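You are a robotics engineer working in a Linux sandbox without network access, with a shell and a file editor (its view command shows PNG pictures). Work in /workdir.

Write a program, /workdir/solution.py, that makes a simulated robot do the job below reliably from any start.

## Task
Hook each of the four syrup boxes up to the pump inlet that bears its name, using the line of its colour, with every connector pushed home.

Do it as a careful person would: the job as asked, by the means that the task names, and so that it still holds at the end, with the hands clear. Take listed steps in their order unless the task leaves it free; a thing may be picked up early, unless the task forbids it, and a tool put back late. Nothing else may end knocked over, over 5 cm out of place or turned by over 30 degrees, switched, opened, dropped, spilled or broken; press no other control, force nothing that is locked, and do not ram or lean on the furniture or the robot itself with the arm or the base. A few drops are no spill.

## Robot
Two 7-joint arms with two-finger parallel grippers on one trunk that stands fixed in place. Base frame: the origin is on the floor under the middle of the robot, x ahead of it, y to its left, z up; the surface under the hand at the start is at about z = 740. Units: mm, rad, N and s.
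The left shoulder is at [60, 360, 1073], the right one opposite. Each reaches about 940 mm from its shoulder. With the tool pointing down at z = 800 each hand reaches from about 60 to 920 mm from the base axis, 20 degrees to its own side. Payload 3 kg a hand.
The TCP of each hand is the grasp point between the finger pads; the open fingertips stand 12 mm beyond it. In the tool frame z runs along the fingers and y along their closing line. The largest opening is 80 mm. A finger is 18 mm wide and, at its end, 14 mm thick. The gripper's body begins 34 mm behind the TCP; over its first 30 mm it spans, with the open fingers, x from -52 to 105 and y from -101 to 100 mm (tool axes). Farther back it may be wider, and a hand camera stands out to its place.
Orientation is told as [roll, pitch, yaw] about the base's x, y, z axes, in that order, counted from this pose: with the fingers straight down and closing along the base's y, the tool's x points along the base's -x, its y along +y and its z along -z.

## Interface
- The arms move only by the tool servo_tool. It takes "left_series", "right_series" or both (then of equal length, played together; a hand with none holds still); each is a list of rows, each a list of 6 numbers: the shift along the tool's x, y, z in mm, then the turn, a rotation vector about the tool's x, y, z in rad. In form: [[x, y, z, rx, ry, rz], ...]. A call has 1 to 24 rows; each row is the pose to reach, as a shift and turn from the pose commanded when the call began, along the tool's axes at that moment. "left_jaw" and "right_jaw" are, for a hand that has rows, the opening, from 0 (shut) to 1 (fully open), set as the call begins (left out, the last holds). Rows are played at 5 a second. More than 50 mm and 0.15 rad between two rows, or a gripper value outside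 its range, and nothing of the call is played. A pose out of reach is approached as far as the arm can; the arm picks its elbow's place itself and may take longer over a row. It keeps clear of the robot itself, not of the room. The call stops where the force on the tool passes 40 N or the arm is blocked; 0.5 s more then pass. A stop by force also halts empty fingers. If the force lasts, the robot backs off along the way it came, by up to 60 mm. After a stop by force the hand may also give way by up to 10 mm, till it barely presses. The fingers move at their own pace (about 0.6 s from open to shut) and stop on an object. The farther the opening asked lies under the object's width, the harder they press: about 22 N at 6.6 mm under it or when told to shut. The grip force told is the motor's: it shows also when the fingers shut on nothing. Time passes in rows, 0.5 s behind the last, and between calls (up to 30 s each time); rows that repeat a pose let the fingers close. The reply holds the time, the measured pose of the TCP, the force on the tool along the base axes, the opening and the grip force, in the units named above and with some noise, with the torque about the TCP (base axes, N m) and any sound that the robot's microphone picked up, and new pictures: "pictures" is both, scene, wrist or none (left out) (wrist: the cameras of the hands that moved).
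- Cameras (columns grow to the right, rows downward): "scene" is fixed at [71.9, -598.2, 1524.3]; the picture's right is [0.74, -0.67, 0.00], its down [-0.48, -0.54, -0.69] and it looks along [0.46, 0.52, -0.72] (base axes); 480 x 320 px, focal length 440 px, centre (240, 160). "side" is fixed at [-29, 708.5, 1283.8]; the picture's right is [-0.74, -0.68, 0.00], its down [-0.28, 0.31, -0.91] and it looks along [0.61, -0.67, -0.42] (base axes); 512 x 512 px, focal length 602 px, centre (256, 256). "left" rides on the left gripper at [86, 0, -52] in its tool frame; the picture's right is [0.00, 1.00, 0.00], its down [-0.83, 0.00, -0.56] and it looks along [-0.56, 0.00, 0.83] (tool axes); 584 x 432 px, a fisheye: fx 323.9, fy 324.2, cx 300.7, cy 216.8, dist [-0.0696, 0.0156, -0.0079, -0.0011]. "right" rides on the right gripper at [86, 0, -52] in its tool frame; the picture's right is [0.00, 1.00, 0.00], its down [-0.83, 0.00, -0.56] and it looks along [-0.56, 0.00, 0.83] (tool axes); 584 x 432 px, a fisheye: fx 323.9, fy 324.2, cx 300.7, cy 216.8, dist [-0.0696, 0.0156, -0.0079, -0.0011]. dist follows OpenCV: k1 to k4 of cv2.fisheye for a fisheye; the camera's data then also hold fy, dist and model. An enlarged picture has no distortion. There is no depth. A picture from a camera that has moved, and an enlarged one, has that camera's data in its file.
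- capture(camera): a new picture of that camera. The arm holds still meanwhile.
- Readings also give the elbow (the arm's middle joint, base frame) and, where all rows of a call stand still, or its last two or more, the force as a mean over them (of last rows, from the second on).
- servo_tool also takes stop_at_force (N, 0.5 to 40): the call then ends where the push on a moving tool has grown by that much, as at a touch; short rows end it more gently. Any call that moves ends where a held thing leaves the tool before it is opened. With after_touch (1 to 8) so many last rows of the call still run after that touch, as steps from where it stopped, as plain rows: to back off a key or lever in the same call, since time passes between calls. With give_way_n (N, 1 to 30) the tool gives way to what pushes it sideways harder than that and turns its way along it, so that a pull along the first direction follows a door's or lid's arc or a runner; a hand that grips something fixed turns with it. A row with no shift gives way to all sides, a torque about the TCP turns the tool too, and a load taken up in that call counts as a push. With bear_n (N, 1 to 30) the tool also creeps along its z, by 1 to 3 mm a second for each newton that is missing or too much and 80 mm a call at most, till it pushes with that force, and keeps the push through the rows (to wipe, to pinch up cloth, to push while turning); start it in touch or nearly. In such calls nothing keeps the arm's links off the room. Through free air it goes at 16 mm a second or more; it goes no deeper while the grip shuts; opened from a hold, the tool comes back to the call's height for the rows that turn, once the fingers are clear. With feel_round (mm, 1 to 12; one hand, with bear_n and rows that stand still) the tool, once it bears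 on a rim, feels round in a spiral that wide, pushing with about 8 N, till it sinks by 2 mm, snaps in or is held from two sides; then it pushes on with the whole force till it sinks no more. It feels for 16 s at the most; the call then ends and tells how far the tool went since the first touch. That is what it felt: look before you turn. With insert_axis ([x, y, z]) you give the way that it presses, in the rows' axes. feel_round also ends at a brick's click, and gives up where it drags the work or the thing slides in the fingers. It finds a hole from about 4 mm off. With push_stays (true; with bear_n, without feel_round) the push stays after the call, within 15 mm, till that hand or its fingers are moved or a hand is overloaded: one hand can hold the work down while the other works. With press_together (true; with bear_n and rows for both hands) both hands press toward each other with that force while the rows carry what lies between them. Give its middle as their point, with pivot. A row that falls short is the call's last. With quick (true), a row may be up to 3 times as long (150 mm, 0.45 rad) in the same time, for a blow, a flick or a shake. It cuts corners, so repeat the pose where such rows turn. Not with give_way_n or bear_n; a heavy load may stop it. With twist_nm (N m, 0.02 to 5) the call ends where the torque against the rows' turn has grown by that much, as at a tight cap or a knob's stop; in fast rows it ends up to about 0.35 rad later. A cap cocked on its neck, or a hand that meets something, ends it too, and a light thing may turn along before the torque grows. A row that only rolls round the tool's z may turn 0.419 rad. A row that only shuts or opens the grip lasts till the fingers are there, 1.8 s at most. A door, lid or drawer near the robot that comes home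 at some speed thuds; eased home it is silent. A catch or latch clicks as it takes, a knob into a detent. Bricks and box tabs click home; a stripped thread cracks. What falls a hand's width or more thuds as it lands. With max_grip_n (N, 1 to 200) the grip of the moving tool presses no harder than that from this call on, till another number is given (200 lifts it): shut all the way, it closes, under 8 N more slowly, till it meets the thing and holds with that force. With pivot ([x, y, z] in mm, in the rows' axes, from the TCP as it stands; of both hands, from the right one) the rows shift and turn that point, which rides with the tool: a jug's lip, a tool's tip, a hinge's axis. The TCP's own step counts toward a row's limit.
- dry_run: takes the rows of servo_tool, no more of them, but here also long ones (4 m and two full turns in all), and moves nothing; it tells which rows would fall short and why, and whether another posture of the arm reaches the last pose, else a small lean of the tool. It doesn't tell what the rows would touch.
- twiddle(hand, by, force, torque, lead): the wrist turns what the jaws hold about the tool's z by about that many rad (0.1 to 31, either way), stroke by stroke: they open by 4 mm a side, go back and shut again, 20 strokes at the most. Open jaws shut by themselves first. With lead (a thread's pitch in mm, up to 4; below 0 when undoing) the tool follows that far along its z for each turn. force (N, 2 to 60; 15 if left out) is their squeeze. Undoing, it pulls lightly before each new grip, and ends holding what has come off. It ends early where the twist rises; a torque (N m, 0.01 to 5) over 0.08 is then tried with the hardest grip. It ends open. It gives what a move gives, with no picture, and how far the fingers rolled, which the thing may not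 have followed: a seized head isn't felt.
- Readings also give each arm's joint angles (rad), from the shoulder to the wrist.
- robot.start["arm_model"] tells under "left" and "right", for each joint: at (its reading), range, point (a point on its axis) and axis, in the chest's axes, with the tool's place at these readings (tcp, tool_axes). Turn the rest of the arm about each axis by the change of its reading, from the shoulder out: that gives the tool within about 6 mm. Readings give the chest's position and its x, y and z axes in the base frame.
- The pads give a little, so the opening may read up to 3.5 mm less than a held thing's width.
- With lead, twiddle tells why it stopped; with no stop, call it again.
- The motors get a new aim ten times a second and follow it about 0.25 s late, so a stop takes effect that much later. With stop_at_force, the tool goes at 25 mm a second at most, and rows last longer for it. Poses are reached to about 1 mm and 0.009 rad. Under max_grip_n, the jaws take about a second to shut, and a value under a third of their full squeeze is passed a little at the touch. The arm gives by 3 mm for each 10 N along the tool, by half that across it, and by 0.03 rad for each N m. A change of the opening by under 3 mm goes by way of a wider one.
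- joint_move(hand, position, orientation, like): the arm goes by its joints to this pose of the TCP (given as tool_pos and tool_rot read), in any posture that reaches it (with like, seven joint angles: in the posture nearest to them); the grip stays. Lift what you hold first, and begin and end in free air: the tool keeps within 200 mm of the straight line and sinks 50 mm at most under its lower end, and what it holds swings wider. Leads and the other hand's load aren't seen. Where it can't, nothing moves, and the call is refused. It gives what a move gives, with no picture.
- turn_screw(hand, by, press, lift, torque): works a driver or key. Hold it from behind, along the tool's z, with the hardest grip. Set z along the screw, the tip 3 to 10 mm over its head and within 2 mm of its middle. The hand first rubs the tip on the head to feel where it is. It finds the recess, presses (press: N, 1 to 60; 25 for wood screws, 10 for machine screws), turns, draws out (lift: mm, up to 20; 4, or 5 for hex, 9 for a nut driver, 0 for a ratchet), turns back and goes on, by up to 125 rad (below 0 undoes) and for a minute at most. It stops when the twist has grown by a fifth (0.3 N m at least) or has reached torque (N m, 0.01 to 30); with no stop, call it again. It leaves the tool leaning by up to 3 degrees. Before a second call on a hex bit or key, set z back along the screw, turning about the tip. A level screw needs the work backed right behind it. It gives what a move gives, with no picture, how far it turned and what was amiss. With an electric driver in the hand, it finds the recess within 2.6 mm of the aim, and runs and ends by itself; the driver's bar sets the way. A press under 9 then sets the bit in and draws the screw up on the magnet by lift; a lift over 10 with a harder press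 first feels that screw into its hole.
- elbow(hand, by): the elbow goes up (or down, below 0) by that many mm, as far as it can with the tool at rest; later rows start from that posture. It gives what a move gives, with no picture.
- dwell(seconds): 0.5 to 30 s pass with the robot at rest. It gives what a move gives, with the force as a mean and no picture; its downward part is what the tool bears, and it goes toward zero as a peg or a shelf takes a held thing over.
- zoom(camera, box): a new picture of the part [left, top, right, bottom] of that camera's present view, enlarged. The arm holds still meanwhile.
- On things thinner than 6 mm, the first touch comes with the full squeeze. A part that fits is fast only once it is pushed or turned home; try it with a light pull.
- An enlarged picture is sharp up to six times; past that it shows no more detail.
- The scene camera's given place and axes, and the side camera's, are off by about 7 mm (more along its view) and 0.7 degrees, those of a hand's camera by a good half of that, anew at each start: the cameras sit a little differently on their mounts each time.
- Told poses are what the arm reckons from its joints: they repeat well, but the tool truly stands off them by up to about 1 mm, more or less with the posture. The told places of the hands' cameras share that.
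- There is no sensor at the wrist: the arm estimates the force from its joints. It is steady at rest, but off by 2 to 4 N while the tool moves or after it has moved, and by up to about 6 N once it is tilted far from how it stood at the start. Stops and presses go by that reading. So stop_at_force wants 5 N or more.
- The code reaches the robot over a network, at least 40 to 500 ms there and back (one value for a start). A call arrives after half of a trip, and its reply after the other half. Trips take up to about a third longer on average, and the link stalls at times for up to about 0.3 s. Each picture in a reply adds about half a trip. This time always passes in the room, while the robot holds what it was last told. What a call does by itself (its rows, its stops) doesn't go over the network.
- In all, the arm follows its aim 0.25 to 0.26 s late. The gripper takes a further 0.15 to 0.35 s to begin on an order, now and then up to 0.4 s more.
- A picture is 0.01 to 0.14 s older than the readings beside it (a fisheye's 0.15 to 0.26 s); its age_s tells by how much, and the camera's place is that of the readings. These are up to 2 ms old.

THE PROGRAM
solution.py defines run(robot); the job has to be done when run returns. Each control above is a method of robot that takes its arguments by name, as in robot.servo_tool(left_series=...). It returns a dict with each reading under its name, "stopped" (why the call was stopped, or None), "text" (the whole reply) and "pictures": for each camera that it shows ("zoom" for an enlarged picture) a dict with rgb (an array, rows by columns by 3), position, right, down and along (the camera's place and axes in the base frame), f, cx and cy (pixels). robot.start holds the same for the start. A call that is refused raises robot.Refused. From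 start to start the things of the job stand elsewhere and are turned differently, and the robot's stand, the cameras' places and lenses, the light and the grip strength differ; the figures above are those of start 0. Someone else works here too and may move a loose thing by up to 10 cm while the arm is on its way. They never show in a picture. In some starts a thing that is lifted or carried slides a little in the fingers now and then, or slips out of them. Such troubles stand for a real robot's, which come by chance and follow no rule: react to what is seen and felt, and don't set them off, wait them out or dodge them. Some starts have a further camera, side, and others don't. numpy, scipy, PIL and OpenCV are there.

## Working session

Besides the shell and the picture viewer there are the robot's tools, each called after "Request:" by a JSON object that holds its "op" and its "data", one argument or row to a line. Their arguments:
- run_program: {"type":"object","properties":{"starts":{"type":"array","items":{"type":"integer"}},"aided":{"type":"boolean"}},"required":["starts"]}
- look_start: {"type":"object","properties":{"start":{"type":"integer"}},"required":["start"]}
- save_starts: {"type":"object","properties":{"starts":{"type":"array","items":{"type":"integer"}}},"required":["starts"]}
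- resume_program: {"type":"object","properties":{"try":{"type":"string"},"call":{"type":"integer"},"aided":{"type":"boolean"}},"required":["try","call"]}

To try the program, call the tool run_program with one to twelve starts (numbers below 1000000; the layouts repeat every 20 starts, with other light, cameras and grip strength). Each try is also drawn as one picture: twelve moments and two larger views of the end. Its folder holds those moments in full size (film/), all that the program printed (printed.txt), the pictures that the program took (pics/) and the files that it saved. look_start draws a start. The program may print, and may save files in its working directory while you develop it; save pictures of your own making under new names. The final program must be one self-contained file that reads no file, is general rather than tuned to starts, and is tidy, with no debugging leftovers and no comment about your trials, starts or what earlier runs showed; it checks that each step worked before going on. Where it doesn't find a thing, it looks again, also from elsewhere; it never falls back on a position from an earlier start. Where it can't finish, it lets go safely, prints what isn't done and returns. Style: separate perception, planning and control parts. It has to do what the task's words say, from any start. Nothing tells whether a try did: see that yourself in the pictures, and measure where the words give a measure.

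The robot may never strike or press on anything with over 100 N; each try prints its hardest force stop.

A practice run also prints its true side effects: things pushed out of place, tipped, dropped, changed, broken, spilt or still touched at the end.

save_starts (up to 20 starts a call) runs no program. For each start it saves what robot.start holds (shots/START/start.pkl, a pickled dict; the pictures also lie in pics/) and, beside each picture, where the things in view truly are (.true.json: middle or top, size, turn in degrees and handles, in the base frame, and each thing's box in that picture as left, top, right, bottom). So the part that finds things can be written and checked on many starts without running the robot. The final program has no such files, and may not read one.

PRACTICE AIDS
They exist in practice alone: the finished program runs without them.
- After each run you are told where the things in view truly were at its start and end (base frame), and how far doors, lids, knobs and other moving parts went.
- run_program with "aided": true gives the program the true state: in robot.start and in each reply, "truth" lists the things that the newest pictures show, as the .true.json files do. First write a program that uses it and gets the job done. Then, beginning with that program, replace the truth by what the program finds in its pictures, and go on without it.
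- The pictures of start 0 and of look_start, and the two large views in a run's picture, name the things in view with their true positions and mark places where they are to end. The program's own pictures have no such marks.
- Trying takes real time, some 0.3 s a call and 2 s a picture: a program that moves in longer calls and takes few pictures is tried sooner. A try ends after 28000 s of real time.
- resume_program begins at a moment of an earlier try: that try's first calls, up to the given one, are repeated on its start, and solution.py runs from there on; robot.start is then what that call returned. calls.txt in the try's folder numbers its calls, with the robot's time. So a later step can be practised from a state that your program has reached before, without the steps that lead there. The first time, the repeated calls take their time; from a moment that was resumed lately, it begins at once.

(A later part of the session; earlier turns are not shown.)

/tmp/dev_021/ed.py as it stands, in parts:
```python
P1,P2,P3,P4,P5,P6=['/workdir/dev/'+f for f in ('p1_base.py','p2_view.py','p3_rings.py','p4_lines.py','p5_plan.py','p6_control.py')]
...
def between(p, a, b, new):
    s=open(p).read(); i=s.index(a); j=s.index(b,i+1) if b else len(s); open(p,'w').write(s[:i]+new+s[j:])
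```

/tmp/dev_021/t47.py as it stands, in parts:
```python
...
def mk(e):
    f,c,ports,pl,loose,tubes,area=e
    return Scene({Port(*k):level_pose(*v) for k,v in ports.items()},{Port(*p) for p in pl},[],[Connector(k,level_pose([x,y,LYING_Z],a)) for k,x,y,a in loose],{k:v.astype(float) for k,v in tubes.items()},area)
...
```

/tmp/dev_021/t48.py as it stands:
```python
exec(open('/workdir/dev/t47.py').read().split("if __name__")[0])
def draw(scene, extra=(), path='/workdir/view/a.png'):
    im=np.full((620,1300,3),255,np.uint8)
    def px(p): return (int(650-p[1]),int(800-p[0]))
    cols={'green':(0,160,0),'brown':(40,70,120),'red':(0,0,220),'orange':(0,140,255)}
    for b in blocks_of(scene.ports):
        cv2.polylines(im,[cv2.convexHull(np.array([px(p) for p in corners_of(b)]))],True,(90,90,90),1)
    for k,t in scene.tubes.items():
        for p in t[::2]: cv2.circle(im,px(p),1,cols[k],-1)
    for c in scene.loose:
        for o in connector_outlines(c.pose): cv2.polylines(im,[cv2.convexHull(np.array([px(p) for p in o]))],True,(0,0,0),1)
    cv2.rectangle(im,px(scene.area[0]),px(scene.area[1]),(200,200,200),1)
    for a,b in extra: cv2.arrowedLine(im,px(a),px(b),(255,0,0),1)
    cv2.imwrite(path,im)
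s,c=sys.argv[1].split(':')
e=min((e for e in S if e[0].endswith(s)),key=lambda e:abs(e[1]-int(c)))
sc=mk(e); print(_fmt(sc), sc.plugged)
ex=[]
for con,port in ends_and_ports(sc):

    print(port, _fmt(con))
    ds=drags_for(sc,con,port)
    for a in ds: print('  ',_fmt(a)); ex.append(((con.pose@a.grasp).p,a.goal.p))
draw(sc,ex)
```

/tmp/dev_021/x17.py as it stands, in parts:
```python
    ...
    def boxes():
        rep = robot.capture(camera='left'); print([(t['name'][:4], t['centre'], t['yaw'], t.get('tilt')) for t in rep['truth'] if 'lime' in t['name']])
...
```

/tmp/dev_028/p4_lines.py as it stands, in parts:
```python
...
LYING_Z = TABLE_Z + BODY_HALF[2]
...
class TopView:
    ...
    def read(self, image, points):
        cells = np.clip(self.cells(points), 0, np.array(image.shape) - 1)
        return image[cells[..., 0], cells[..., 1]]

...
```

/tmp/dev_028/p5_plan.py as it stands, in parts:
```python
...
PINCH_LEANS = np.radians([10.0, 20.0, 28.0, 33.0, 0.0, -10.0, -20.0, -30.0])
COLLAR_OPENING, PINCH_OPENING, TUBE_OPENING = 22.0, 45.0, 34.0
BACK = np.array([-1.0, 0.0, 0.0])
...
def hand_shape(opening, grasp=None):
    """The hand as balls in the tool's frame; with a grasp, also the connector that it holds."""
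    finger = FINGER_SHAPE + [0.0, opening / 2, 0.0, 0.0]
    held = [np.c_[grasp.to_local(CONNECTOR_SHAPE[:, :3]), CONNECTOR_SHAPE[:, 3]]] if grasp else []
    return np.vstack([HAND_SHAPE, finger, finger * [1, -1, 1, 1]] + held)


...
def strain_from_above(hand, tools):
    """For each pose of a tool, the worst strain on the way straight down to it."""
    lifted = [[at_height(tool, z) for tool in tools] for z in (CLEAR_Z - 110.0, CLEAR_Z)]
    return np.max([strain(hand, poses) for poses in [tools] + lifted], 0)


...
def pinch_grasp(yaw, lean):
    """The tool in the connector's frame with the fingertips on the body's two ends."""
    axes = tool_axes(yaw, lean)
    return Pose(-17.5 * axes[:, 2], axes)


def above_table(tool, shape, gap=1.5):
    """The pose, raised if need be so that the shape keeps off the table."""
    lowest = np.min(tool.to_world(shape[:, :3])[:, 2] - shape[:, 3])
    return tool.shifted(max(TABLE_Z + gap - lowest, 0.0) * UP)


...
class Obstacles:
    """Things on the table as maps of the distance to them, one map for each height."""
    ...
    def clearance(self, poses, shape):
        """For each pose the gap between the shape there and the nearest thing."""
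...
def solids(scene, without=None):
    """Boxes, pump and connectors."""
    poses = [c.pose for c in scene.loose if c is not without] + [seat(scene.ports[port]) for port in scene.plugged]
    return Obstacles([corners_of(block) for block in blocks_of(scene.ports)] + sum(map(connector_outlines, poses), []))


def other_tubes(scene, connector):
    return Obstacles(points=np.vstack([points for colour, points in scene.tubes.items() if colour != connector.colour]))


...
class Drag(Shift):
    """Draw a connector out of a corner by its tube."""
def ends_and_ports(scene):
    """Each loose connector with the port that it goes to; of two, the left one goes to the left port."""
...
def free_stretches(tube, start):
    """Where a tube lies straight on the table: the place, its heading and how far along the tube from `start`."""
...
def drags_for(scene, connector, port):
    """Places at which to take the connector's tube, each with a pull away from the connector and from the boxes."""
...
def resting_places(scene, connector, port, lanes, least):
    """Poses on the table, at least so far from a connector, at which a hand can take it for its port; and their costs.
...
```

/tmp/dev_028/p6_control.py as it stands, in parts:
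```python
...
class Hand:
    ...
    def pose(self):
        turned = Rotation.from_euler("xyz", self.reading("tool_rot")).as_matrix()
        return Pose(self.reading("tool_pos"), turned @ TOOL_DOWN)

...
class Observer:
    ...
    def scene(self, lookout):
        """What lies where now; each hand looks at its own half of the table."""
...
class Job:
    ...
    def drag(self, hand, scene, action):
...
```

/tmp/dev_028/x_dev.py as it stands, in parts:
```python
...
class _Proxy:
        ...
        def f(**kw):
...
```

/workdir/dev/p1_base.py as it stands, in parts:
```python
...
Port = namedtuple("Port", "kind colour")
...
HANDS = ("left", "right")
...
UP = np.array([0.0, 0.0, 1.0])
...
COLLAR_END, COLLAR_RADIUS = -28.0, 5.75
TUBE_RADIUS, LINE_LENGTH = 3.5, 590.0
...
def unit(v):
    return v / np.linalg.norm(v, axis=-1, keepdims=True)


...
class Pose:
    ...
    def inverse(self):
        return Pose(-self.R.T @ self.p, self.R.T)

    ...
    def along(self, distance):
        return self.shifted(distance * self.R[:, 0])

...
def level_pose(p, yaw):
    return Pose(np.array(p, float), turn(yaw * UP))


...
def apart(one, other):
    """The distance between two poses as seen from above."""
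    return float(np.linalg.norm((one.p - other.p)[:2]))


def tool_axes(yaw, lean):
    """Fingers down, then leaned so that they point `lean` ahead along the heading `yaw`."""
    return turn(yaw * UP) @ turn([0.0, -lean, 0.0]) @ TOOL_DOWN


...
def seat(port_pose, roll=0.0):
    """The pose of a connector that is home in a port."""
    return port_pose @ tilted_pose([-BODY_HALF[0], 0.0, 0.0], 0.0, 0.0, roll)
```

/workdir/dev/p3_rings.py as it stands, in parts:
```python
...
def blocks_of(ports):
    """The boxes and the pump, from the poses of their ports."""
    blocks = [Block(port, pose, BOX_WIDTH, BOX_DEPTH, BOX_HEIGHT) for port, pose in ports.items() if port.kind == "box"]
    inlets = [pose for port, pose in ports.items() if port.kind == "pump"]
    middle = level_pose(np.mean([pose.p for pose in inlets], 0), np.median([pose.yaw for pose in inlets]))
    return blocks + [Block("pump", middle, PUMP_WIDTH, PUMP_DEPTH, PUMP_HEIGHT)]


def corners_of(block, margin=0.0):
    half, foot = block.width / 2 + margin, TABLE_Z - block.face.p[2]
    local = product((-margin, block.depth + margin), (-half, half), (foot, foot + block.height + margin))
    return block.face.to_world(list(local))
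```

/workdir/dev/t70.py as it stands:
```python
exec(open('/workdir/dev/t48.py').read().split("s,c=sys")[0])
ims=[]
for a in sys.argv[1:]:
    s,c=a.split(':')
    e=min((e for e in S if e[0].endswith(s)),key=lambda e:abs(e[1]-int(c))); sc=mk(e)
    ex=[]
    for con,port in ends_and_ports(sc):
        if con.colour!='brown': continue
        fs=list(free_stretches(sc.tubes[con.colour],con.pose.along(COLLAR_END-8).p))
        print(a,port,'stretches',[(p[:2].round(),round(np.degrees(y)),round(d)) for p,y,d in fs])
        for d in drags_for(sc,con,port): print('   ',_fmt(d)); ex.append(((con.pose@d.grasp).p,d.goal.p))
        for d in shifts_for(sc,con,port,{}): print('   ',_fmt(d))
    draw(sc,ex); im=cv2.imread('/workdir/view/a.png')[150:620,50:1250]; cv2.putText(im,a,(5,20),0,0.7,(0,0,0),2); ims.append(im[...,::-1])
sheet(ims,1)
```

View /workdir/view/a.png

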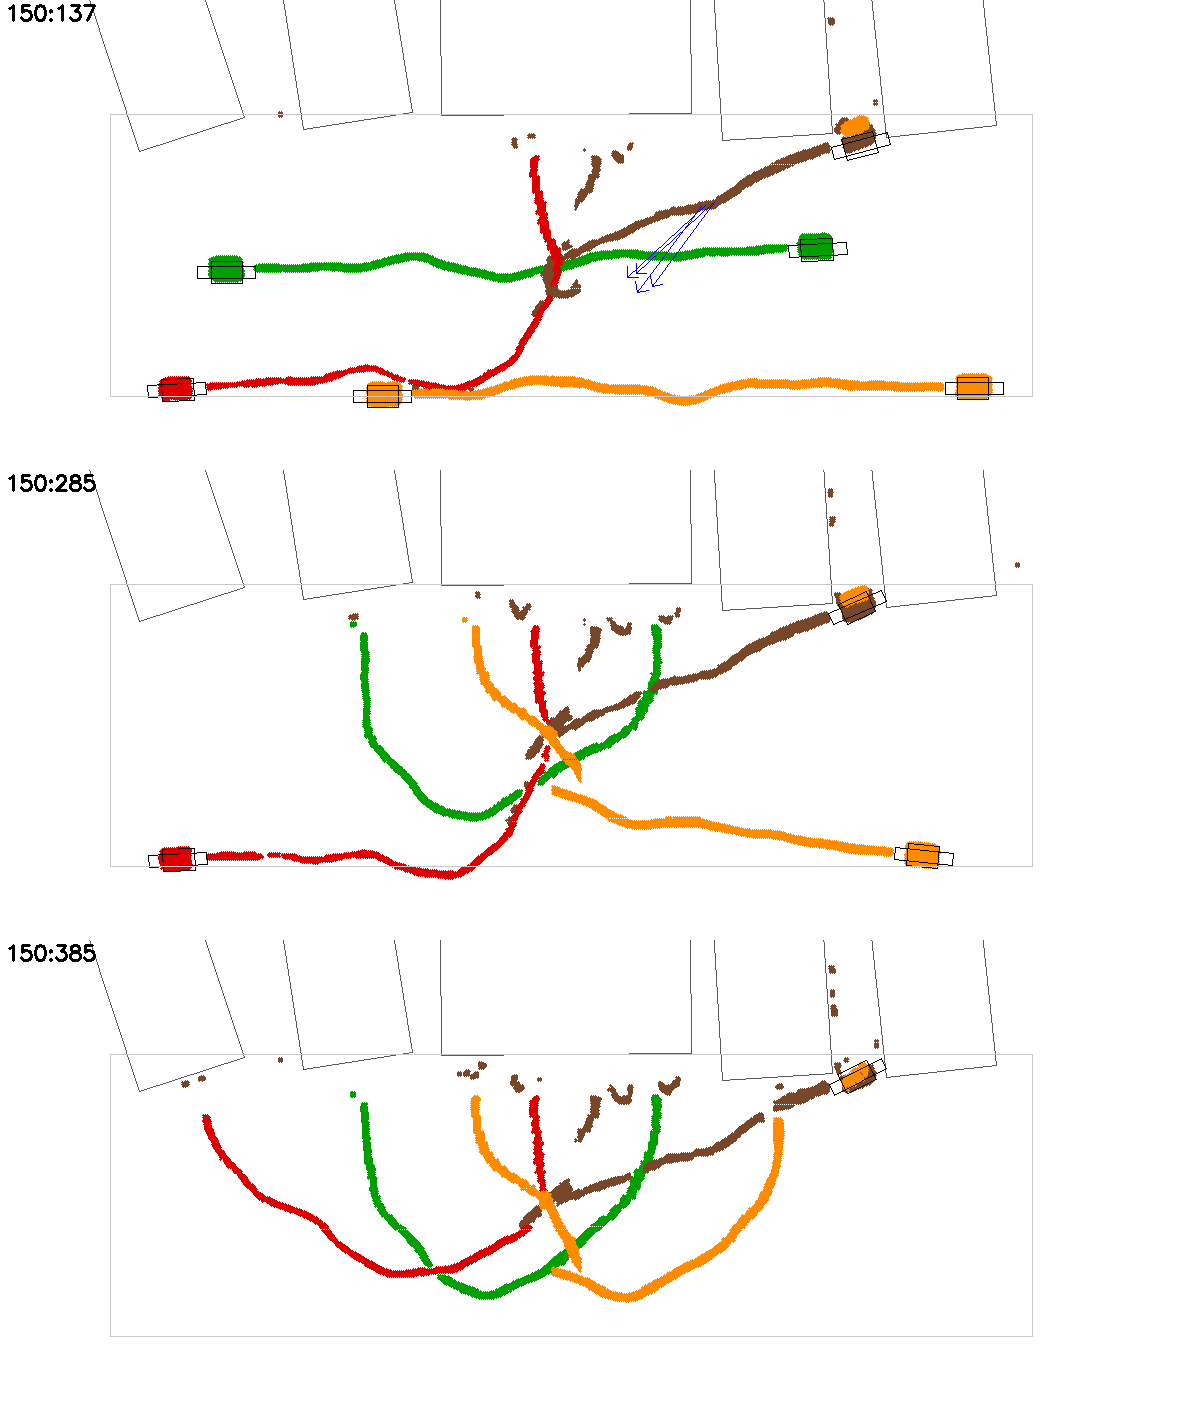

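```bash
cd /workdir/dev; sed -n 1,136p p1_base.py | grep -n "=" | head -60; cat > t71.py <<'EOF'
exec(open('/workdir/dev/t48.py').read().split("s,c=sys")[0])
for a in sys.argv[1:]:
    s,c=a.split(':')
    e=min((e for e in S if e[0].endswith(s)),key=lambda e:abs(e[1]-int(c))); scene=mk(e)
    for connector,port in ends_and_ports(scene):
        if connector.colour!='brown': continue
        hard=solids(scene); shape = np.vstack([hand_shape(opening) for opening in (TUBE_OPENING, TUBE_OPENING / 3)])
        fs=sorted(free_stretches(scene.tubes[connector.colour],connector.pose.along(COLLAR_END-8).p),key=lambda f:f[2])[::6]
        print(a)
        for place,yaw,d in fs:
            print(place[:2].round(),round(np.degrees(yaw)),round(d),[[int(hard.clearance([Pose(place+13.5*UP,tool_axes(np.arctan(np.tan(yaw+sk)),np.radians(l)))],shape)[0]) for l in (0,12,24)] for sk in (0,0.4,0.7,0.9)])
EOF
python3 t71.py 150:285 150:385
```

```text
16:# ======================================================================================
18:# ======================================================================================
20:SYRUPS = {"green": "lime", "brown": "tea", "red": "cola", "orange": "orange"}
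21:COLOURS = tuple(SYRUPS)
22:Port = namedtuple("Port", "kind colour")
23:PORTS = [Port(kind, colour) for kind in ("pump", "box") for colour in COLOURS]
24:BOXES = [port for port in PORTS if port.kind == "box"]
25:HANDS = ("left", "right")
26:SIDE = {"left": 1.0, "right": -1.0}
27:UP = np.array([0.0, 0.0, 1.0])
29:TABLE_Z = 740.0
30:PORT_Z = TABLE_Z + 50.0
31:RING_OUTER = 20.0
32:BOX_WIDTH, BOX_DEPTH, BOX_HEIGHT = 110.0, 170.0, 190.0
33:PUMP_WIDTH, PUMP_DEPTH, PUMP_HEIGHT = 250.0, 120.0, 132.0
34:TABLE_BEFORE_PUMP, TABLE_BESIDE_PUMP = 335.0, 585.0
37:BODY_HALF = np.array([15.8, 11.0, 11.0])
38:BODY_CORE, BODY_ROUNDING = np.array([10.5, 5.55, 6.2]), 5.3
39:SPIGOT_END, SPIGOT_RADIUS = 30.0, 4.5
40:SPIGOT_LENGTH = SPIGOT_END - BODY_HALF[0]
41:COLLAR_END, COLLAR_RADIUS = -28.0, 5.75
42:TUBE_RADIUS, LINE_LENGTH = 3.5, 590.0
44:TOOL_DOWN = np.diag([-1.0, 1.0, -1.0])
45:CAMERA_IN_TOOL = np.array([86.0, 0.0, -52.0])
46:SHOULDERS = {hand: np.array([60.0, 360.0 * SIDE[hand], 1073.0]) for hand in HANDS}
47:UPPER_ARM, FOREARM, FOREARM_KINK, WRIST_OFFSET, WRIST_LENGTH = 326.6, 392.8, 0.21, 88.0, 207.0
51:    return v / np.linalg.norm(v, axis=-1, keepdims=True)
63:    yaw = np.asarray(yaw, float)
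110:def tilted_pose(p, yaw, pitch, roll=0.0):
129:    return np.stack(np.meshgrid(*axes, indexing="ij"), -1)
132:def seat(port_pose, roll=0.0):
150:285
[ 495. -207.] 110 17 [[-35, -28, -19], [-37, -19, -10], [-37, -13, -10], [-37, -10, -10]]
[ 516. -242.] -146 27 [[-40, -15, -11], [-35, -30, -29], [-37, -40, -40], [-40, -40, -40]]
[ 490. -193.] 112 32 [[-32, -22, -13], [-34, -14, -10], [-32, -10, -10], [-31, -10, -4]]
[ 486. -184.] 113 43 [[-28, -19, -10], [-29, -10, -10], [-30, -10, -5], [-29, -4, -4]]
[ 483. -176.] 113 51 [[-25, -17, -10], [-28, -10, -10], [-28, -10, -2], [-26, -4, -2]]
[ 478. -165.] 115 62 [[-22, -11, -10], [-23, -8, -5], [-22, -4, -2], [-21, -4, 2]]
[ 473. -155.] 117 74 [[-18, -10, -10], [-19, -5, -10], [-19, -8, -8], [-17, -6, 0]]
[ 467. -145.] 125 86 [[-13, -10, -10], [-13, -10, -10], [-12, -7, 0], [-11, 0, 12]]
[ 464. -140.] 128 92 [[-10, -10, -10], [-11, -10, -10], [-8, -2, 8], [-7, 3, 17]]
[ 457. -130.] 126 102 [[-10, -10, -10], [-10, -10, -8], [-3, 4, 13], [0, 11, 23]]
[ 450. -119.] 116 116 [[-10, -10, -10], [-10, -10, -8], [-7, 0, 9], [6, 15, 25]]
[ 447. -110.] 106 125 [[-8, -10, -10], [-10, -10, -10], [-8, -3, 4], [0, 10, 17]]
[378.  60.] 143 305 [[41, 49, 57], [59, 72, 85], [60, 73, 87], [59, 72, 86]]
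[372.  65.] 146 313 [[50, 59, 67], [65, 76, 91], [65, 78, 92], [65, 76, 89]]
150:385
[ 496. -209.] 111 17 [[-37, -28, -19], [-38, -19, -10], [-37, -13, -10], [-37, -10, -10]]
[ 470. -155.] 121 68 [[-15, -10, -10], [-16, -7, -8], [-14, -5, -5], [-13, -7, -1]]
[ 467. -151.] 124 77 [[-13, -10, -8], [-13, -7, -10], [-11, -7, -2], [-10, -6, -1]]
[ 456. -138.] 131 96 [[-7, -10, -10], [-10, -7, -6], [-1, 8, 6], [-6, 1, 6]]
[ 447. -124.] 122 113 [[-8, -10, -10], [-10, -7, -3], [0, 9, 19], [8, 17, 23]]
[ 442. -116.] 114 123 [[-7, -10, -10], [-10, -10, -7], [-3, 4, 14], [11, 20, 30]]
[ 439. -106.] 105 133 [[-4, -10, -10], [-10, -10, -7], [-5, 3, 11], [7, 15, 20]]
[373.  68.] 131 318 [[33, 39, 46], [62, 71, 80], [65, 77, 91], [65, 77, 91]]
[372.  70.] 130 325 [[33, 39, 46], [62, 70, 80], [65, 77, 92], [66, 78, 92]]
```

```bash
cd /workdir/dev; cat > t72.py <<'EOF'
exec(open('/workdir/dev/t_common.py').read())
for f in sorted(glob.glob('/workdir/runs/02[0-9]_*/trace.txt')+glob.glob('/workdir/runs/019_*/trace.txt')):
    ports=None; seen=[]; out=[]
    for l in open(f):
        w=l.split()
        if len(w)<2: continue
        if w[1]=='ports':
            ports={Port(k,c): level_pose([float(x),float(y),790],np.radians(float(a))) for k,c,x,y,a in re.findall(r'(\w+):(\w+) P\((\S+) (\S+) \S+ y(\S+) ',l)}
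            ob=Obstacles([corners_of(b) for b in blocks_of(ports)]) if len(ports)==8 else None
        if w[1]=='scene' and ports and ob:
            for k,x,y,a in re.findall(r'(\w+) (-?\d+) (-?\d+) y(-?\d+)',l):
                d=ob.clearance([level_pose([float(x),float(y),750],0)],np.zeros((1,4)))[0]
                if d<35 and not any(k==kk and abs(float(x)-xx)+abs(float(y)-yy)<15 for kk,xx,yy in seen):
                    seen.append((k,float(x),float(y))); out.append(f'{w[0]}:{k}({x},{y},y{a}) d{d:.0f}')
        if w[1]=='choose' and ('Drag' in l): out.append(w[0]+' '+' '.join(w[4:]))
    if out: print(f.split('/')[-2],*out,sep='  ')
EOF
python3 t72.py | cut -c1-420
```

```text
019_start42  278 Drag(box:green Connector(green P(515.6 230.3 751.0 y54.0 p0.0 r0)) P(454.5 144.1 753.5 y-131.6 p0.0 r180) P(372.7 106.6 756.5 y-131.6 p0.0 r180))]
019_start44  305 Drag(pump:red Connector(red P(287.3 -229.7 751.0 y-108.0 p0.0 r0)) P(309.6 -158.2 753.5 y-101.4 p0.0 r180) P(247.9 -92.8 756.5 y-101.4 p0.0 r180))]  342 Drag(pump:red Connector(red P(288.3 -229.7 751.0 y-111.0 p0.0 r0)) P(317.1 -146.7 753.5 y-101.5 p0.0 r180) P(256.1 -80.5 756.5 y-101.5 p0.0 r180))]  860 Drag(box:green Connector(green P(322.0 308.3 751.0 y171.0 p0.0 r0)) P(372.1 300.6 753.5 y163.3 p0
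019_start46  324 Drag(box:brown Connector(brown P(423.3 -258.7 751.0 y-75.0 p0.0 r0)) P(409.0 -200.5 753.5 y108.7 p0.0 r180) P(336.3 -150.2 756.5 y108.7 p0.0 r180))]
019_start57  34:green(488,-149,y-87) d30  189:green(503,444,y57) d25  290:green(503,464,y87) d20
020_start65  171:green(562,334,y81) d32
020_start69  34:green(549,176,y96) d28  165 Drag left pump:brown at 489 227 y99 grasp y-142 l-0 cost 40 goal 452 109 f-43 l-0]  184:green(559,166,y102) d20  246:green(562,190,y87) d16  246:brown(582,-324,y-78) d32
020_start70  172:brown(493,-235,y-96) d25  520:brown(501,-243,y-51) d19  551 Drag right box:brown at 501 -243 y-51 grasp y-22 l-0 cost 62 goal 318 -79 f-73 l-0]
020_start77  34:green(487,-149,y-90) d32  98:green(489,-97,y-84) d28
021_start68  34:green(561,222,y90) d33
021_start79  34:green(539,279,y87) d30  34:green(519,-309,y-90) d30  173:green(537,301,y87) d30
021_start81  98:brown(476,-323,y-87) d31  143:brown(476,-300,y-84) d33
021_start97  34:green(489,-149,y-90) d28  92:green(506,425,y60) d28  185:green(503,455,y57) d24  503 Drag left box:green at 502 456 y58 grasp y25 l-0 cost 105 goal 294 149 f83 l-0]
022_start101  99:brown(478,-320,y-87) d29  138:brown(477,-299,y-87) d32
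022_start105  168:green(564,332,y81) d31
022_start106  150:brown(635,-267,y174) d17  325:brown(604,18,y-36) d32  328 Drag left pump:brown at 604 18 y-36 grasp y-3 l-0 cost 47 goal 388 127 f-39 l-0]  435:brown(606,-4,y-33) d28  500 Drag left pump:brown at 607 -4 y-33 grasp y37 l-0 cost 85 goal 434 77 f4 l-0]  800 Drag left box:brown at 601 29 y-27 grasp y56 l-0 cost 46 goal 364 -61 f29 l-0]  825 Drag left box:brown at 602 25 y-15 grasp y46 l-0 cost 41 goal 3
022_start108  34:green(559,222,y90) d34
022_start109  34:green(547,176,y93) d30  193:green(552,190,y84) d24  193:brown(580,-332,y-81) d34  232:green(556,201,y66) d22  232:brown(579,-308,y-78) d34
022_start111  197:green(552,320,y84) d24
026_start82  245:green(515,214,y81) d34  489:red(526,305,y36) d27  513:orange(509,-211,y-6) d30  551 Drag left box:red at 526 305 y36 grasp y-24 l-0 cost 33 goal 406 247 f12 l-0]
026_start83  146:green(597,-43,y6) d18  525:green(573,351,y24) d29
026_start86  402:red(596,376,y15) d26  584 Drag left box:red at 604 372 y0 grasp y4 l-0 cost 10 goal 460 373 f4 l-0]
026_start89  34:green(548,177,y96) d31  199:red(608,-42,y3) d27  257:green(555,193,y81) d24  257:brown(581,-331,y-81) d34
027_start9  34:green(549,176,y96) d30
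028_start117  34:green(490,-150,y-90) d28  94:green(504,409,y66) d34  123:green(509,419,y63) d26  445 Drag left box:green at 510 431 y60 grasp y-16 l-0 cost 81 goal 335 212 f44 l-0]
028_start119  34:green(518,-310,y-90) d32  34:green(537,278,y84) d31
028_start121  98:brown(477,-322,y-87) d31
029_start128  34:green(561,222,y90) d32
029_start129  34:green(548,177,y96) d30  193:green(556,199,y75) d24  193:brown(581,-330,y-81) d35
029_start130  94:brown(482,-312,y-75) d33
029_start137  34:green(490,-148,y-90) d30  94:green(508,436,y63) d24
029_start141  98:brown(476,-323,y-87) d31
029_start150  137:brown(504,-260,y-75) d28
```

```bash
cd /workdir/dev; cat > ed_drag.py <<'EOF'
exec(open('ed.py').read())
between(P5,"def drags_for(","def resting_places(",'''def drags_for(scene, connector, port):
    """Places at which to take the connector's tube, each with a pull away from the connector and from the boxes."""
    hard, soft = solids(scene), other_tubes(scene, connector)
    shape = np.vstack([hand_shape(opening) for opening in (TUBE_OPENING, TUBE_OPENING / 3)])
    seats = [seat(scene.ports[other]) for other in scene.plugged if other.colour == connector.colour]
    drags = []
    for place, yaw, distance in free_stretches(scene.tubes[connector.colour], connector.pose.along(COLLAR_END - 8.0).p):
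        for skew, lean, back in product((0.0, 0.4, -0.4, 0.7, -0.7), (0.0, 0.2, 0.4), (0.9, 0.4)):
            pick = above_table(Pose(place, tool_axes(np.arctan(np.tan(yaw + skew)), lean)), shape)
            pull = (80.0 + 0.2 * distance) * unit(unit((place - connector.pose.p) * [1, 1, 0]) + back * BACK)
            goal = Pose(np.r_[np.clip((place + pull)[:2], *scene.area), pick.p[2] + 3.0], pick.R)
            taut = any(apart(goal, end) > max(apart(pick, end), LINE_LENGTH - distance - 120.0) for end in seats)
            room = hard.clearance([pick, goal], shape).min() if apart(pick, goal) > 30.0 and not taut else 0.0
            if room >= 6.0:
                crowded = max(4.0 - soft.clearance([pick], shape)[0], 0)
                cost = 0.3 * distance + 30.0 * (1.0 + abs(skew) + 2.0 * lean - back) + max(20.0 - room, 0) + 12.0 * crowded
                drags += [Drag(hand, port, connector, connector.pose.inverse() @ pick,
                               cost + strain_from_above(hand, [pick, goal]).max(), goal) for hand in HANDS]
    return sorted(drags, key=lambda drag: drag.cost)[:60:10]


''')
EOF
cat ed.py; cp p5_plan.py /tmp/p5_before_lean.py; python3 ed_drag.py; git diff 2>/dev/null | head -0; diff /tmp/p5_before_lean.py p5_plan.py; time python3 t70.py 150:285 150:385 | grep -v stretches
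```

```text
P1,P2,P3,P4,P5,P6=['/workdir/dev/'+f for f in ('p1_base.py','p2_view.py','p3_rings.py','p4_lines.py','p5_plan.py','p6_control.py')]
def sub(p, old, new):
    s=open(p).read(); assert s.count(old)==1, (p, s.count(old), old); open(p,'w').write(s.replace(old,new))
def between(p, a, b, new):
    s=open(p).read(); i=s.index(a); j=s.index(b,i+1) if b else len(s); open(p,'w').write(s[:i]+new+s[j:])
392,393c392,393
<         for skew, back in product((0.0, 0.4, -0.4, 0.7, -0.7), (0.9, 0.5, 0.1)):
<             pick = Pose(place + 13.5 * UP, tool_axes(np.arctan(np.tan(yaw + skew)), 0.0))
---
>         for skew, lean, back in product((0.0, 0.4, -0.4, 0.7, -0.7), (0.0, 0.2, 0.4), (0.9, 0.4)):
>             pick = above_table(Pose(place, tool_axes(np.arctan(np.tan(yaw + skew)), lean)), shape)
400c400
<                 cost = 0.3 * distance + 30.0 * (1.0 + abs(skew) - back) + max(20.0 - room, 0) + 12.0 * crowded
---
>                 cost = 0.3 * distance + 30.0 * (1.0 + abs(skew) + 2.0 * lean - back) + max(20.0 - room, 0) + 12.0 * crowded
    Drag right box:brown at 512 -257 y-66 grasp y47 l23 cost 235 goal 368 -65 f-19 l23
    Drag right box:brown at 512 -257 y-66 grasp y52 l23 cost 255 goal 375 -73 f-14 l23
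    Drag left box:brown at 512 -257 y-66 grasp y52 l23 cost 262 goal 391 -55 f-14 l23
    Drag right box:brown at 512 -257 y-66 grasp y50 l23 cost 269 goal 388 -51 f-16 l23
    Drag right box:brown at 512 -257 y-66 grasp y53 l23 cost 277 goal 384 -83 f-13 l23
    Drag left box:brown at 512 -257 y-66 grasp y51 l23 cost 281 goal 390 -54 f-15 l23
    Drag left box:brown at 513 -257 y-63 grasp y51 l23 cost 211 goal 368 -75 f-12 l23
    Drag right box:brown at 513 -257 y-63 grasp y34 l23 cost 220 goal 353 -55 f-29 l23
    Drag right box:brown at 513 -257 y-63 grasp y44 l23 cost 223 goal 360 -67 f-19 l23
    Drag right box:brown at 513 -257 y-63 grasp y39 l11 cost 225 goal 356 -60 f-24 l11
    Drag right box:brown at 513 -257 y-63 grasp y44 l11 cost 226 goal 360 -67 f-19 l11
    Drag left box:brown at 513 -257 y-63 grasp y51 l11 cost 229 goal 383 -58 f-12 l11
real	0m2.980s
user	0m3.040s
sys	0m0.135s
```

```bash
cd /workdir/dev; cat > t73.py <<'EOF'
exec(open('/workdir/dev/t_common.py').read())
options = list(product((-np.pi / 2, np.pi / 2), np.radians([0, -10, 10, -20, 20]), PINCH_LEANS))
grasps = [pinch_grasp(side + skew, tilt) for side, skew, tilt in options]
shape=hand_shape(PINCH_OPENING)
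for f in sorted(glob.glob('/workdir/runs/02[0-9]_*/trace.txt')):
    ports=None; seen=[]; out=[]
    for l in open(f):
        w=l.split()
        if len(w)<2: continue
        if w[1]=='ports':
            ports={Port(k,c): level_pose([float(x),float(y),790],np.radians(float(a))) for k,c,x,y,a in re.findall(r'(\w+):(\w+) P\((\S+) (\S+) \S+ y(\S+) ',l)}
            ob=Obstacles([corners_of(b) for b in blocks_of(ports)]) if len(ports)==8 else None
        if w[1]=='scene' and ports and ob:
            for k,x,y,a in re.findall(r'(\w+) (-?\d+) (-?\d+) y(-?\d+)',l):
                pose=level_pose([float(x),float(y),LYING_Z],np.radians(float(a)))
                d=ob.clearance([pose],np.zeros((1,4)))[0]
                if d<120 and not any(k==kk and abs(float(x)-xx)+abs(float(y)-yy)<6 for kk,xx,yy in seen):
                    seen.append((k,float(x),float(y)))
                    room=ob.clearance([pose@g for g in grasps],shape).max()
                    if room<12: out.append(f'{w[0]}:{k}({x},{y},y{a}) d{d:.0f} room{room:.0f}')
    if out: print(f.split('/')[-2],*out,sep='  ')
EOF
python3 t73.py | cut -c1-330
```

```text
020_start64  374:green(416,264,y18) d81 room9
020_start65  171:green(562,334,y81) d32 room10
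020_start69  184:green(559,166,y102) d20 room10  246:green(562,190,y87) d16 room6  323:green(562,196,y75) d16 room7
020_start70  520:brown(501,-243,y-51) d19 room2
020_start77  496:red(461,213,y15) d76 room5  542:red(449,214,y-9) d88 room10
021_start97  92:green(506,425,y60) d28 room9  119:green(508,429,y57) d26 room4  185:green(503,455,y57) d24 room4
022_start105  168:green(564,332,y81) d31 room10  202:green(564,339,y84) d37 room11
022_start106  117:brown(708,-269,y180) d39 room-14  150:brown(635,-267,y174) d17 room-29  201:brown(723,-270,y177) d44 room-9  278:brown(700,-267,y12) d35 room-17  325:brown(604,18,y-36) d32 room-8  435:brown(606,-4,y-33) d28 room-10  630:brown(602,26,y-30) d33 room-10  846:brown(714,-269,y180) d41 room-12  980:brown(607,7,y15) 
026_start82  308:orange(486,-248,y-12) d44 room-10  489:red(526,305,y36) d27 room0  513:orange(509,-211,y-6) d30 room-10
026_start83  146:green(597,-43,y6) d18 room-10  525:green(573,351,y24) d29 room-10
026_start86  402:red(596,376,y15) d26 room-10  471:red(605,372,y0) d21 room-16
026_start89  199:red(608,-42,y3) d27 room-10
028_start117  123:green(509,419,y63) d26 room11  150:green(510,426,y63) d24 room9
029_start125  169:green(565,349,y87) d46 room12
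029_start137  94:green(508,436,y63) d24 room7  465:green(419,287,y6) d75 room6
029_start141  483:green(479,253,y-24) d42 room-2
029_start150  137:brown(504,-260,y-75) d28 room6  285:brown(512,-257,y-66) d25 room-2
```

```bash
cd /workdir/dev; cat x64.py; echo ------; cat x_dev.py; sed -n 440,462p ../runs/029_start150/trace.txt | cut -c1-220; sed -n 155,166p ../runs/029_start150/trace.txt | cut -c1-220
```

```text
def run(robot):
    link = Link(robot); hand = Hand.__new__(Hand); hand.link, hand.robot, hand.name = link, robot, 'left'
    def show(tag, pic=False):
        tr = robot.capture(camera='left')['truth']
        if pic: robot.zoom(camera='left', box=[200, 130, 400, 330]); robot.zoom(camera='scene', box=[190, 80, 270, 160])
        c = [t for t in tr if t['name'] == 'brown connector' and t['centre'][0] > 550][:1]
        print(tag, hand.pose.p.round(1), round(hand.width, 1), hand.reading('contact_force'), [(t['centre'], t['yaw'], t['tilt']) for t in c], ''.join(link.sounds)); link.sounds.clear()
    seated = level_pose([618.5, 3.1, 789.7], 0.0); grasp = Pose(np.array([-28.8, 0, 5.9]), tool_axes(0, np.radians(23))); axis = seated.R[:, 0]
    def missing(): return ((seated @ grasp).p - hand.pose.p) @ axis
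    show('start', True)
    hand.grip(22.0); show('open', True)
    hand.settle(seated.along(-missing() - 6.0) @ grasp, guard=8.0); show('behind')
    hand.grip(15.0); hand.creep(14 * axis, 1.0, 6.0); show('touch', True); hand.grip(0.0); show('shut')
    hand.feel_in(axis); show('felt')
    for limit in (14.0, 18.0):
        hand.creep((max(missing(), 0) + 7) * axis, 0.6, limit); show('creep')
------


# ---- dev logging (not part of the final program) ----
import pickle as _pk, traceback as _tb, time as _time
np.set_printoptions(precision=1, suppress=True, linewidth=200)
_LOG = []; _LINES = []; _T = [0.0]
def _fmt(x):
    if isinstance(x, Pose): return 'P(%.1f %.1f %.1f y%.1f p%.1f r%.0f)' % (*x.p, np.degrees(x.yaw), np.degrees(x.pitch), np.degrees(np.arctan2(x.R[2, 1], x.R[2, 2])))
    if isinstance(x, Action): return '%s %s %s at %.0f %.0f y%.0f grasp y%.0f l%.0f cost %.0f ' % (type(x).__name__, x.hand, _fmt(x.port), *x.connector.pose.p[:2], np.degrees(x.connector.pose.yaw), np.degrees(facing(x.grasp)), -np.degrees(x.grasp.pitch), x.cost) + ('roll %.0f easy %d tube %.0f' % (np.degrees(x.roll), x.easy, x.tube_gap) if isinstance(x, Plug) else 'goal %.0f %.0f f%.0f l%.0f' % (*x.goal.p[:2], np.degrees(facing(x.goal)), -np.degrees(x.goal.pitch)) if isinstance(x, Shift) else '')
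    if isinstance(x, Connector): return type(x).__name__ + '(' + ' '.join(_fmt(v) for v in vars(x).values()) + ')'
    if isinstance(x, Port): return x.kind + ':' + x.colour
    if isinstance(x, Ring): return 'Ring(%s s%.2f)' % (_fmt(x.pose), x.support)
    if isinstance(x, Hand): return x.name
    if isinstance(x, Scene): return 'Scene(' + '; '.join('%s %.0f %.0f y%.0f' % (c.colour, *c.pose.p[:2], np.degrees(c.pose.yaw)) for c in x.loose) + ')'
    if isinstance(x, (tuple, list)): return '[' + ' '.join(_fmt(v) for v in x[:8]) + ']'
    if isinstance(x, View): return 'view'
    if isinstance(x, float): return '%.2f' % x
    return str(x)[:80]
def _note(*a): _LINES.append('%3d ' % len(_LOG) + ' '.join(str(x) for x in a))
def _true(rep):
    try:
        pic = rep['pictures']['zoom']; out = []
        for t in rep.get('truth') or []:
            if 'connector' in t['name']:
                c = np.array(t['centre']); d = c - pic['position']; z = d @ pic['along']
                u, v = pic['cx'] + pic['f'] * (d @ pic['right']) / z, pic['cy'] + pic['f'] * (d @ pic['down']) / z
                out.append((np.hypot(u - 292, v - 292), 'TRUE %s %s y%.0f' % (t['name'].split()[0], c, np.degrees(wrap(np.radians(t['yaw'] + 90))))))
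        return min(out)[1] if out else ''
    except Exception as e: return repr(e) + str(rep.get('truth'))[:200]
class _Proxy:
    def __init__(s, r): s.r = r; s.start = r.start; s.Refused = r.Refused
    def __getattr__(s, name):
        def f(**kw):
            rep = getattr(s.r, name)(**kw)
            _LOG.append((name, kw, {k: ({c: {a: b for a, b in p.items() if a != 'rgb'} for c, p in v.items()} if k == 'pictures' else v) for k, v in rep.items()}))
            h = 'left' if 'left_series' in kw or kw.get('hand') == 'left' else 'right'
            if name == 'dry_run': _note('  dry', h, rep['text'][:230])
            elif h + '_tool_pos' in rep:
                _note('  %s %s t%.0f n%d' % (name[:5], h[0], rep['time'], len(kw.get(h + '_series', []))), {k: (round(v, 2) if isinstance(v, float) else v) for k, v in kw.items() if 'series' not in k and k not in ('like', 'position', 'orientation', 'insert_axis')} or '', 'p', np.array(rep[h + '_tool_pos']), 'r', np.degrees(rep[h + '_tool_rot']), 'F', np.array(rep[h + '_contact_force']), 'w', rep[h + '_grip_width'], ('HEARD ' + str(rep['heard'])) if rep.get('heard') else '', ('STOP ' + rep['stopped'][:110]) if rep['stopped'] else '')
            else: _note('  ' + name, kw, _true(rep) if name == 'zoom' else '')
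            return rep
        return f
def _trace(owner, name, show=lambda a: ''):
    f = getattr(owner, name) if owner else globals()[name]
    def g(*a, **k):
        try: r = f(*a, **k)
        except Setback as e: _note(name, 'SETBACK', e); raise
        _note(name, show(a), '->', _fmt(r)); return r
    setattr(owner, name, g) if owner else globals().__setitem__(name, g)
for _o, _n in ((Job, 'choose'), (Observer, 'scene'), (Job, 'plug'), (Job, 'shift'), (Job, 'drag'), (Job, 'hover'), (Job, 'take_by_collar'), (None, 'find_again')): _trace(_o, _n)
_trace(Observer, 'gap', lambda a: _fmt(a[2]))
_trace(None, 'shows_ring'); _trace(None, 'fit_mount'); _trace(Job, 'reseat'); _trace(Job, 'note_empty', lambda a: _fmt(a[1]))
_ph = Job.push_home
def _push_home(s, hand, plug, grasp):
    seated = seat(s.observer.ports[plug.port], plug.roll); _note('push_home', _fmt(seated), 'tool', _fmt(seated @ grasp)); return _ph(s, hand, plug, grasp)
Job.push_home = _push_home
_sv = Observer.survey
def _survey(s):
    r = _sv(s); _note('ports', '; '.join(_fmt(k) + ' ' + _fmt(v) for k, v in s.ports.items())); _note('propped', s.propped); return r
Observer.survey = _survey
_fb = Observer.find_box
def _find_box(s, hand, port):
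    old = s.ports[port]; r = _fb(s, hand, port); _note('find_box', _fmt(port), _fmt(old), '->', _fmt(s.ports[port])); return r
Observer.find_box = _find_box
_HANDS = []
_hi = Hand.__init__
def _hand_init(s, *a): _hi(s, *a); _HANDS.append(s)
Hand.__init__ = _hand_init
_run = run
def run(robot):
    t0 = _time.time()
    try: _run(_Proxy(robot))
    except Exception:
        _note(_tb.format_exc()); print(_tb.format_exc()[-900:])
    finally:
        _note('real %.0f s, cpu %.0f s' % (_time.time() - t0, _time.process_time()))
        if True:
            _pk.dump(({k: v for k, v in robot.start.items() if k != 'pictures'}, _LOG, {h.name: (h.mount, h.white) for h in _HANDS}), open('log.pkl', 'wb')); open('trace.txt', 'w').write('\n'.join(_LINES) + '\n')
369   servo l t873 n1 {'stop_at_force': 12.0} p [ 447.9 -181.8  795. ] r [ -0.3 -27.2   4.2] F [-0.7  2.9  0.6] w 9.0  
369 push_home P(496.8 -178.5 789.8 y3.6 p0.0 r0) tool P(467.6 -180.3 795.2 y-176.4 p-27.0 r180)
370   servo l t885 n3 {'bear_n': 13.0, 'feel_round': 8.0} p [ 466.5 -183.   794.6] r [  0.3 -26.6   5.3] F [-2.   4.5  1.4] w 8.7 HEARD snap STOP stopped in row 3 (left hand): it sank and bears again, or is held from two
371   servo l t886 n3 {'left_jaw': 0.19} p [ 466.7 -183.7  794.7] r [  0.3 -26.6   5.3] F [-0.9  2.  -1.2] w 14.6  
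372   servo l t888 n2 {'stop_at_force': 8.0} p [ 464.2 -180.8  795.3] r [  0.1 -27.3   3.5] F [-0.2  2.2 -0.1] w 14.6  
373   servo l t891 n14 {'stop_at_force': 13.0} p [ 467.4 -181.5  794.6] r [ -0.2 -27.    3.6] F [-11.2   2.6   0.7] w 15.0  
374   servo l t894 n3 {'left_jaw': 0.28} p [ 467.  -181.3  794.8] r [ -0.2 -27.    3.6] F [ 0.   1.9 -0.5] w 21.8  
375   servo l t896 n5 {'stop_at_force': 15.0} p [ 468.  -180.5  824.8] r [ -0.3 -27.    3.6] F [ 0.3  1.2 -1.3] w 21.8  
375 plug  -> None
376   dry left every row is in reach
377   servo l t903 n5 {'stop_at_force': 12.0} p [ 467.6 -180.5  985. ] r [ -0.2 -27.    3.6] F [0.5 2.  1. ] w 21.8  
378   dry left every row is in reach
379   servo l t907 n2 {'stop_at_force': 12.0} p [ 466.8 -180.5 1045.5] r [ -0.3 -27.    3.6] F [ 0.7  2.7 -0.3] w 21.8  
380   joint l t910 n0 {'hand': 'left'} p [ 337.4  333.4 1126.2] r [-0.2  8.   0. ] F [-1.   1.   1.2] w 21.8  
381   servo l t912 n4 {'left_jaw': 1.0} p [ 338.1  332.7 1126.9] r [0.2 7.9 0.1] F [-1.   0.3  1.4] w 80.1  
382   joint r t914 n0 {'hand': 'right'} p [ 337.7 -266.4 1126.9] r [0. 8. 0.] F [ 1.7 -2.3  0.5] w 79.7  
383   servo r t916 n4 {'right_jaw': 1.0} p [ 338.5 -267.5 1126.1] r [0. 8. 0.] F [ 1.3 -1.6  0.7] w 79.7  
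384   capture {'camera': 'left'} 
385   capture {'camera': 'right'} 
385 scene  -> Scene(brown 513 -257 y-63)
385 choose  -> [None None]
386   joint l t920 n0 {'hand': 'left'} p [ 483.   233.  1126.6] r [-0.2  8.   0.2] F [-1.4  2.9  0.1] w 80.1  
387   servo l t922 n4 {'left_jaw': 1.0} p [ 482.4  233.8 1126.8] r [ 0.2  8.2 -0.2] F [-1.3  2.1  1.9] w 80.1  
132   joint r t315 n0 {'hand': 'right'} p [ 338.  -266.2 1127. ] r [-0.1  7.8  0. ] F [ 0.4 -2.4  1. ] w 21.9  
133   servo r t317 n4 {'right_jaw': 1.0} p [ 338.3 -266.6 1125.7] r [0.2 8.2 0. ] F [ 0.4 -2.8  0. ] w 80.1  
134   joint l t319 n0 {'hand': 'left'} p [ 338.3  333.4 1126.2] r [0.3 8.  0.1] F [-2.4  0.8  1. ] w 79.7  
135   servo l t320 n4 {'left_jaw': 1.0} p [ 338.3  333.5 1127.2] r [0.  8.1 0. ] F [-1.   0.1  0.2] w 79.7  
136   capture {'camera': 'left'} 
137   capture {'camera': 'right'} 
137 scene  -> Scene(green 400 -217 y-87; green 378 373 y90; brown 504 -260 y-75; red 260 422 y93; orange 254 217 y90; orange 262 -373 y-90)
138   joint r t325 n0 {'hand': 'right'} p [ 416.2 -619.8 1138.1] r [0.1 0.2 0. ] F [ 0.4 -1.5  0.6] w 80.1  
139   servo r t327 n4 {'right_jaw': 1.0} p [ 415.8 -620.7 1138.2] r [-0.4 -0.1  0. ] F [ 0.5 -1.9  0.7] w 80.1  
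140   dry left every row is in reach
140 choose  -> [left Plug left pump:green at 400 -217 y-87 grasp y0 l23 cost 0 roll 0 easy 1 tube 23]
141   servo l t332 n18 {'left_jaw': 1.0} p [ 380.2 -248.7  989.8] r [  0.   14.7 -87. ] F [-1.6  1.5  1.6] w 79.7  
```

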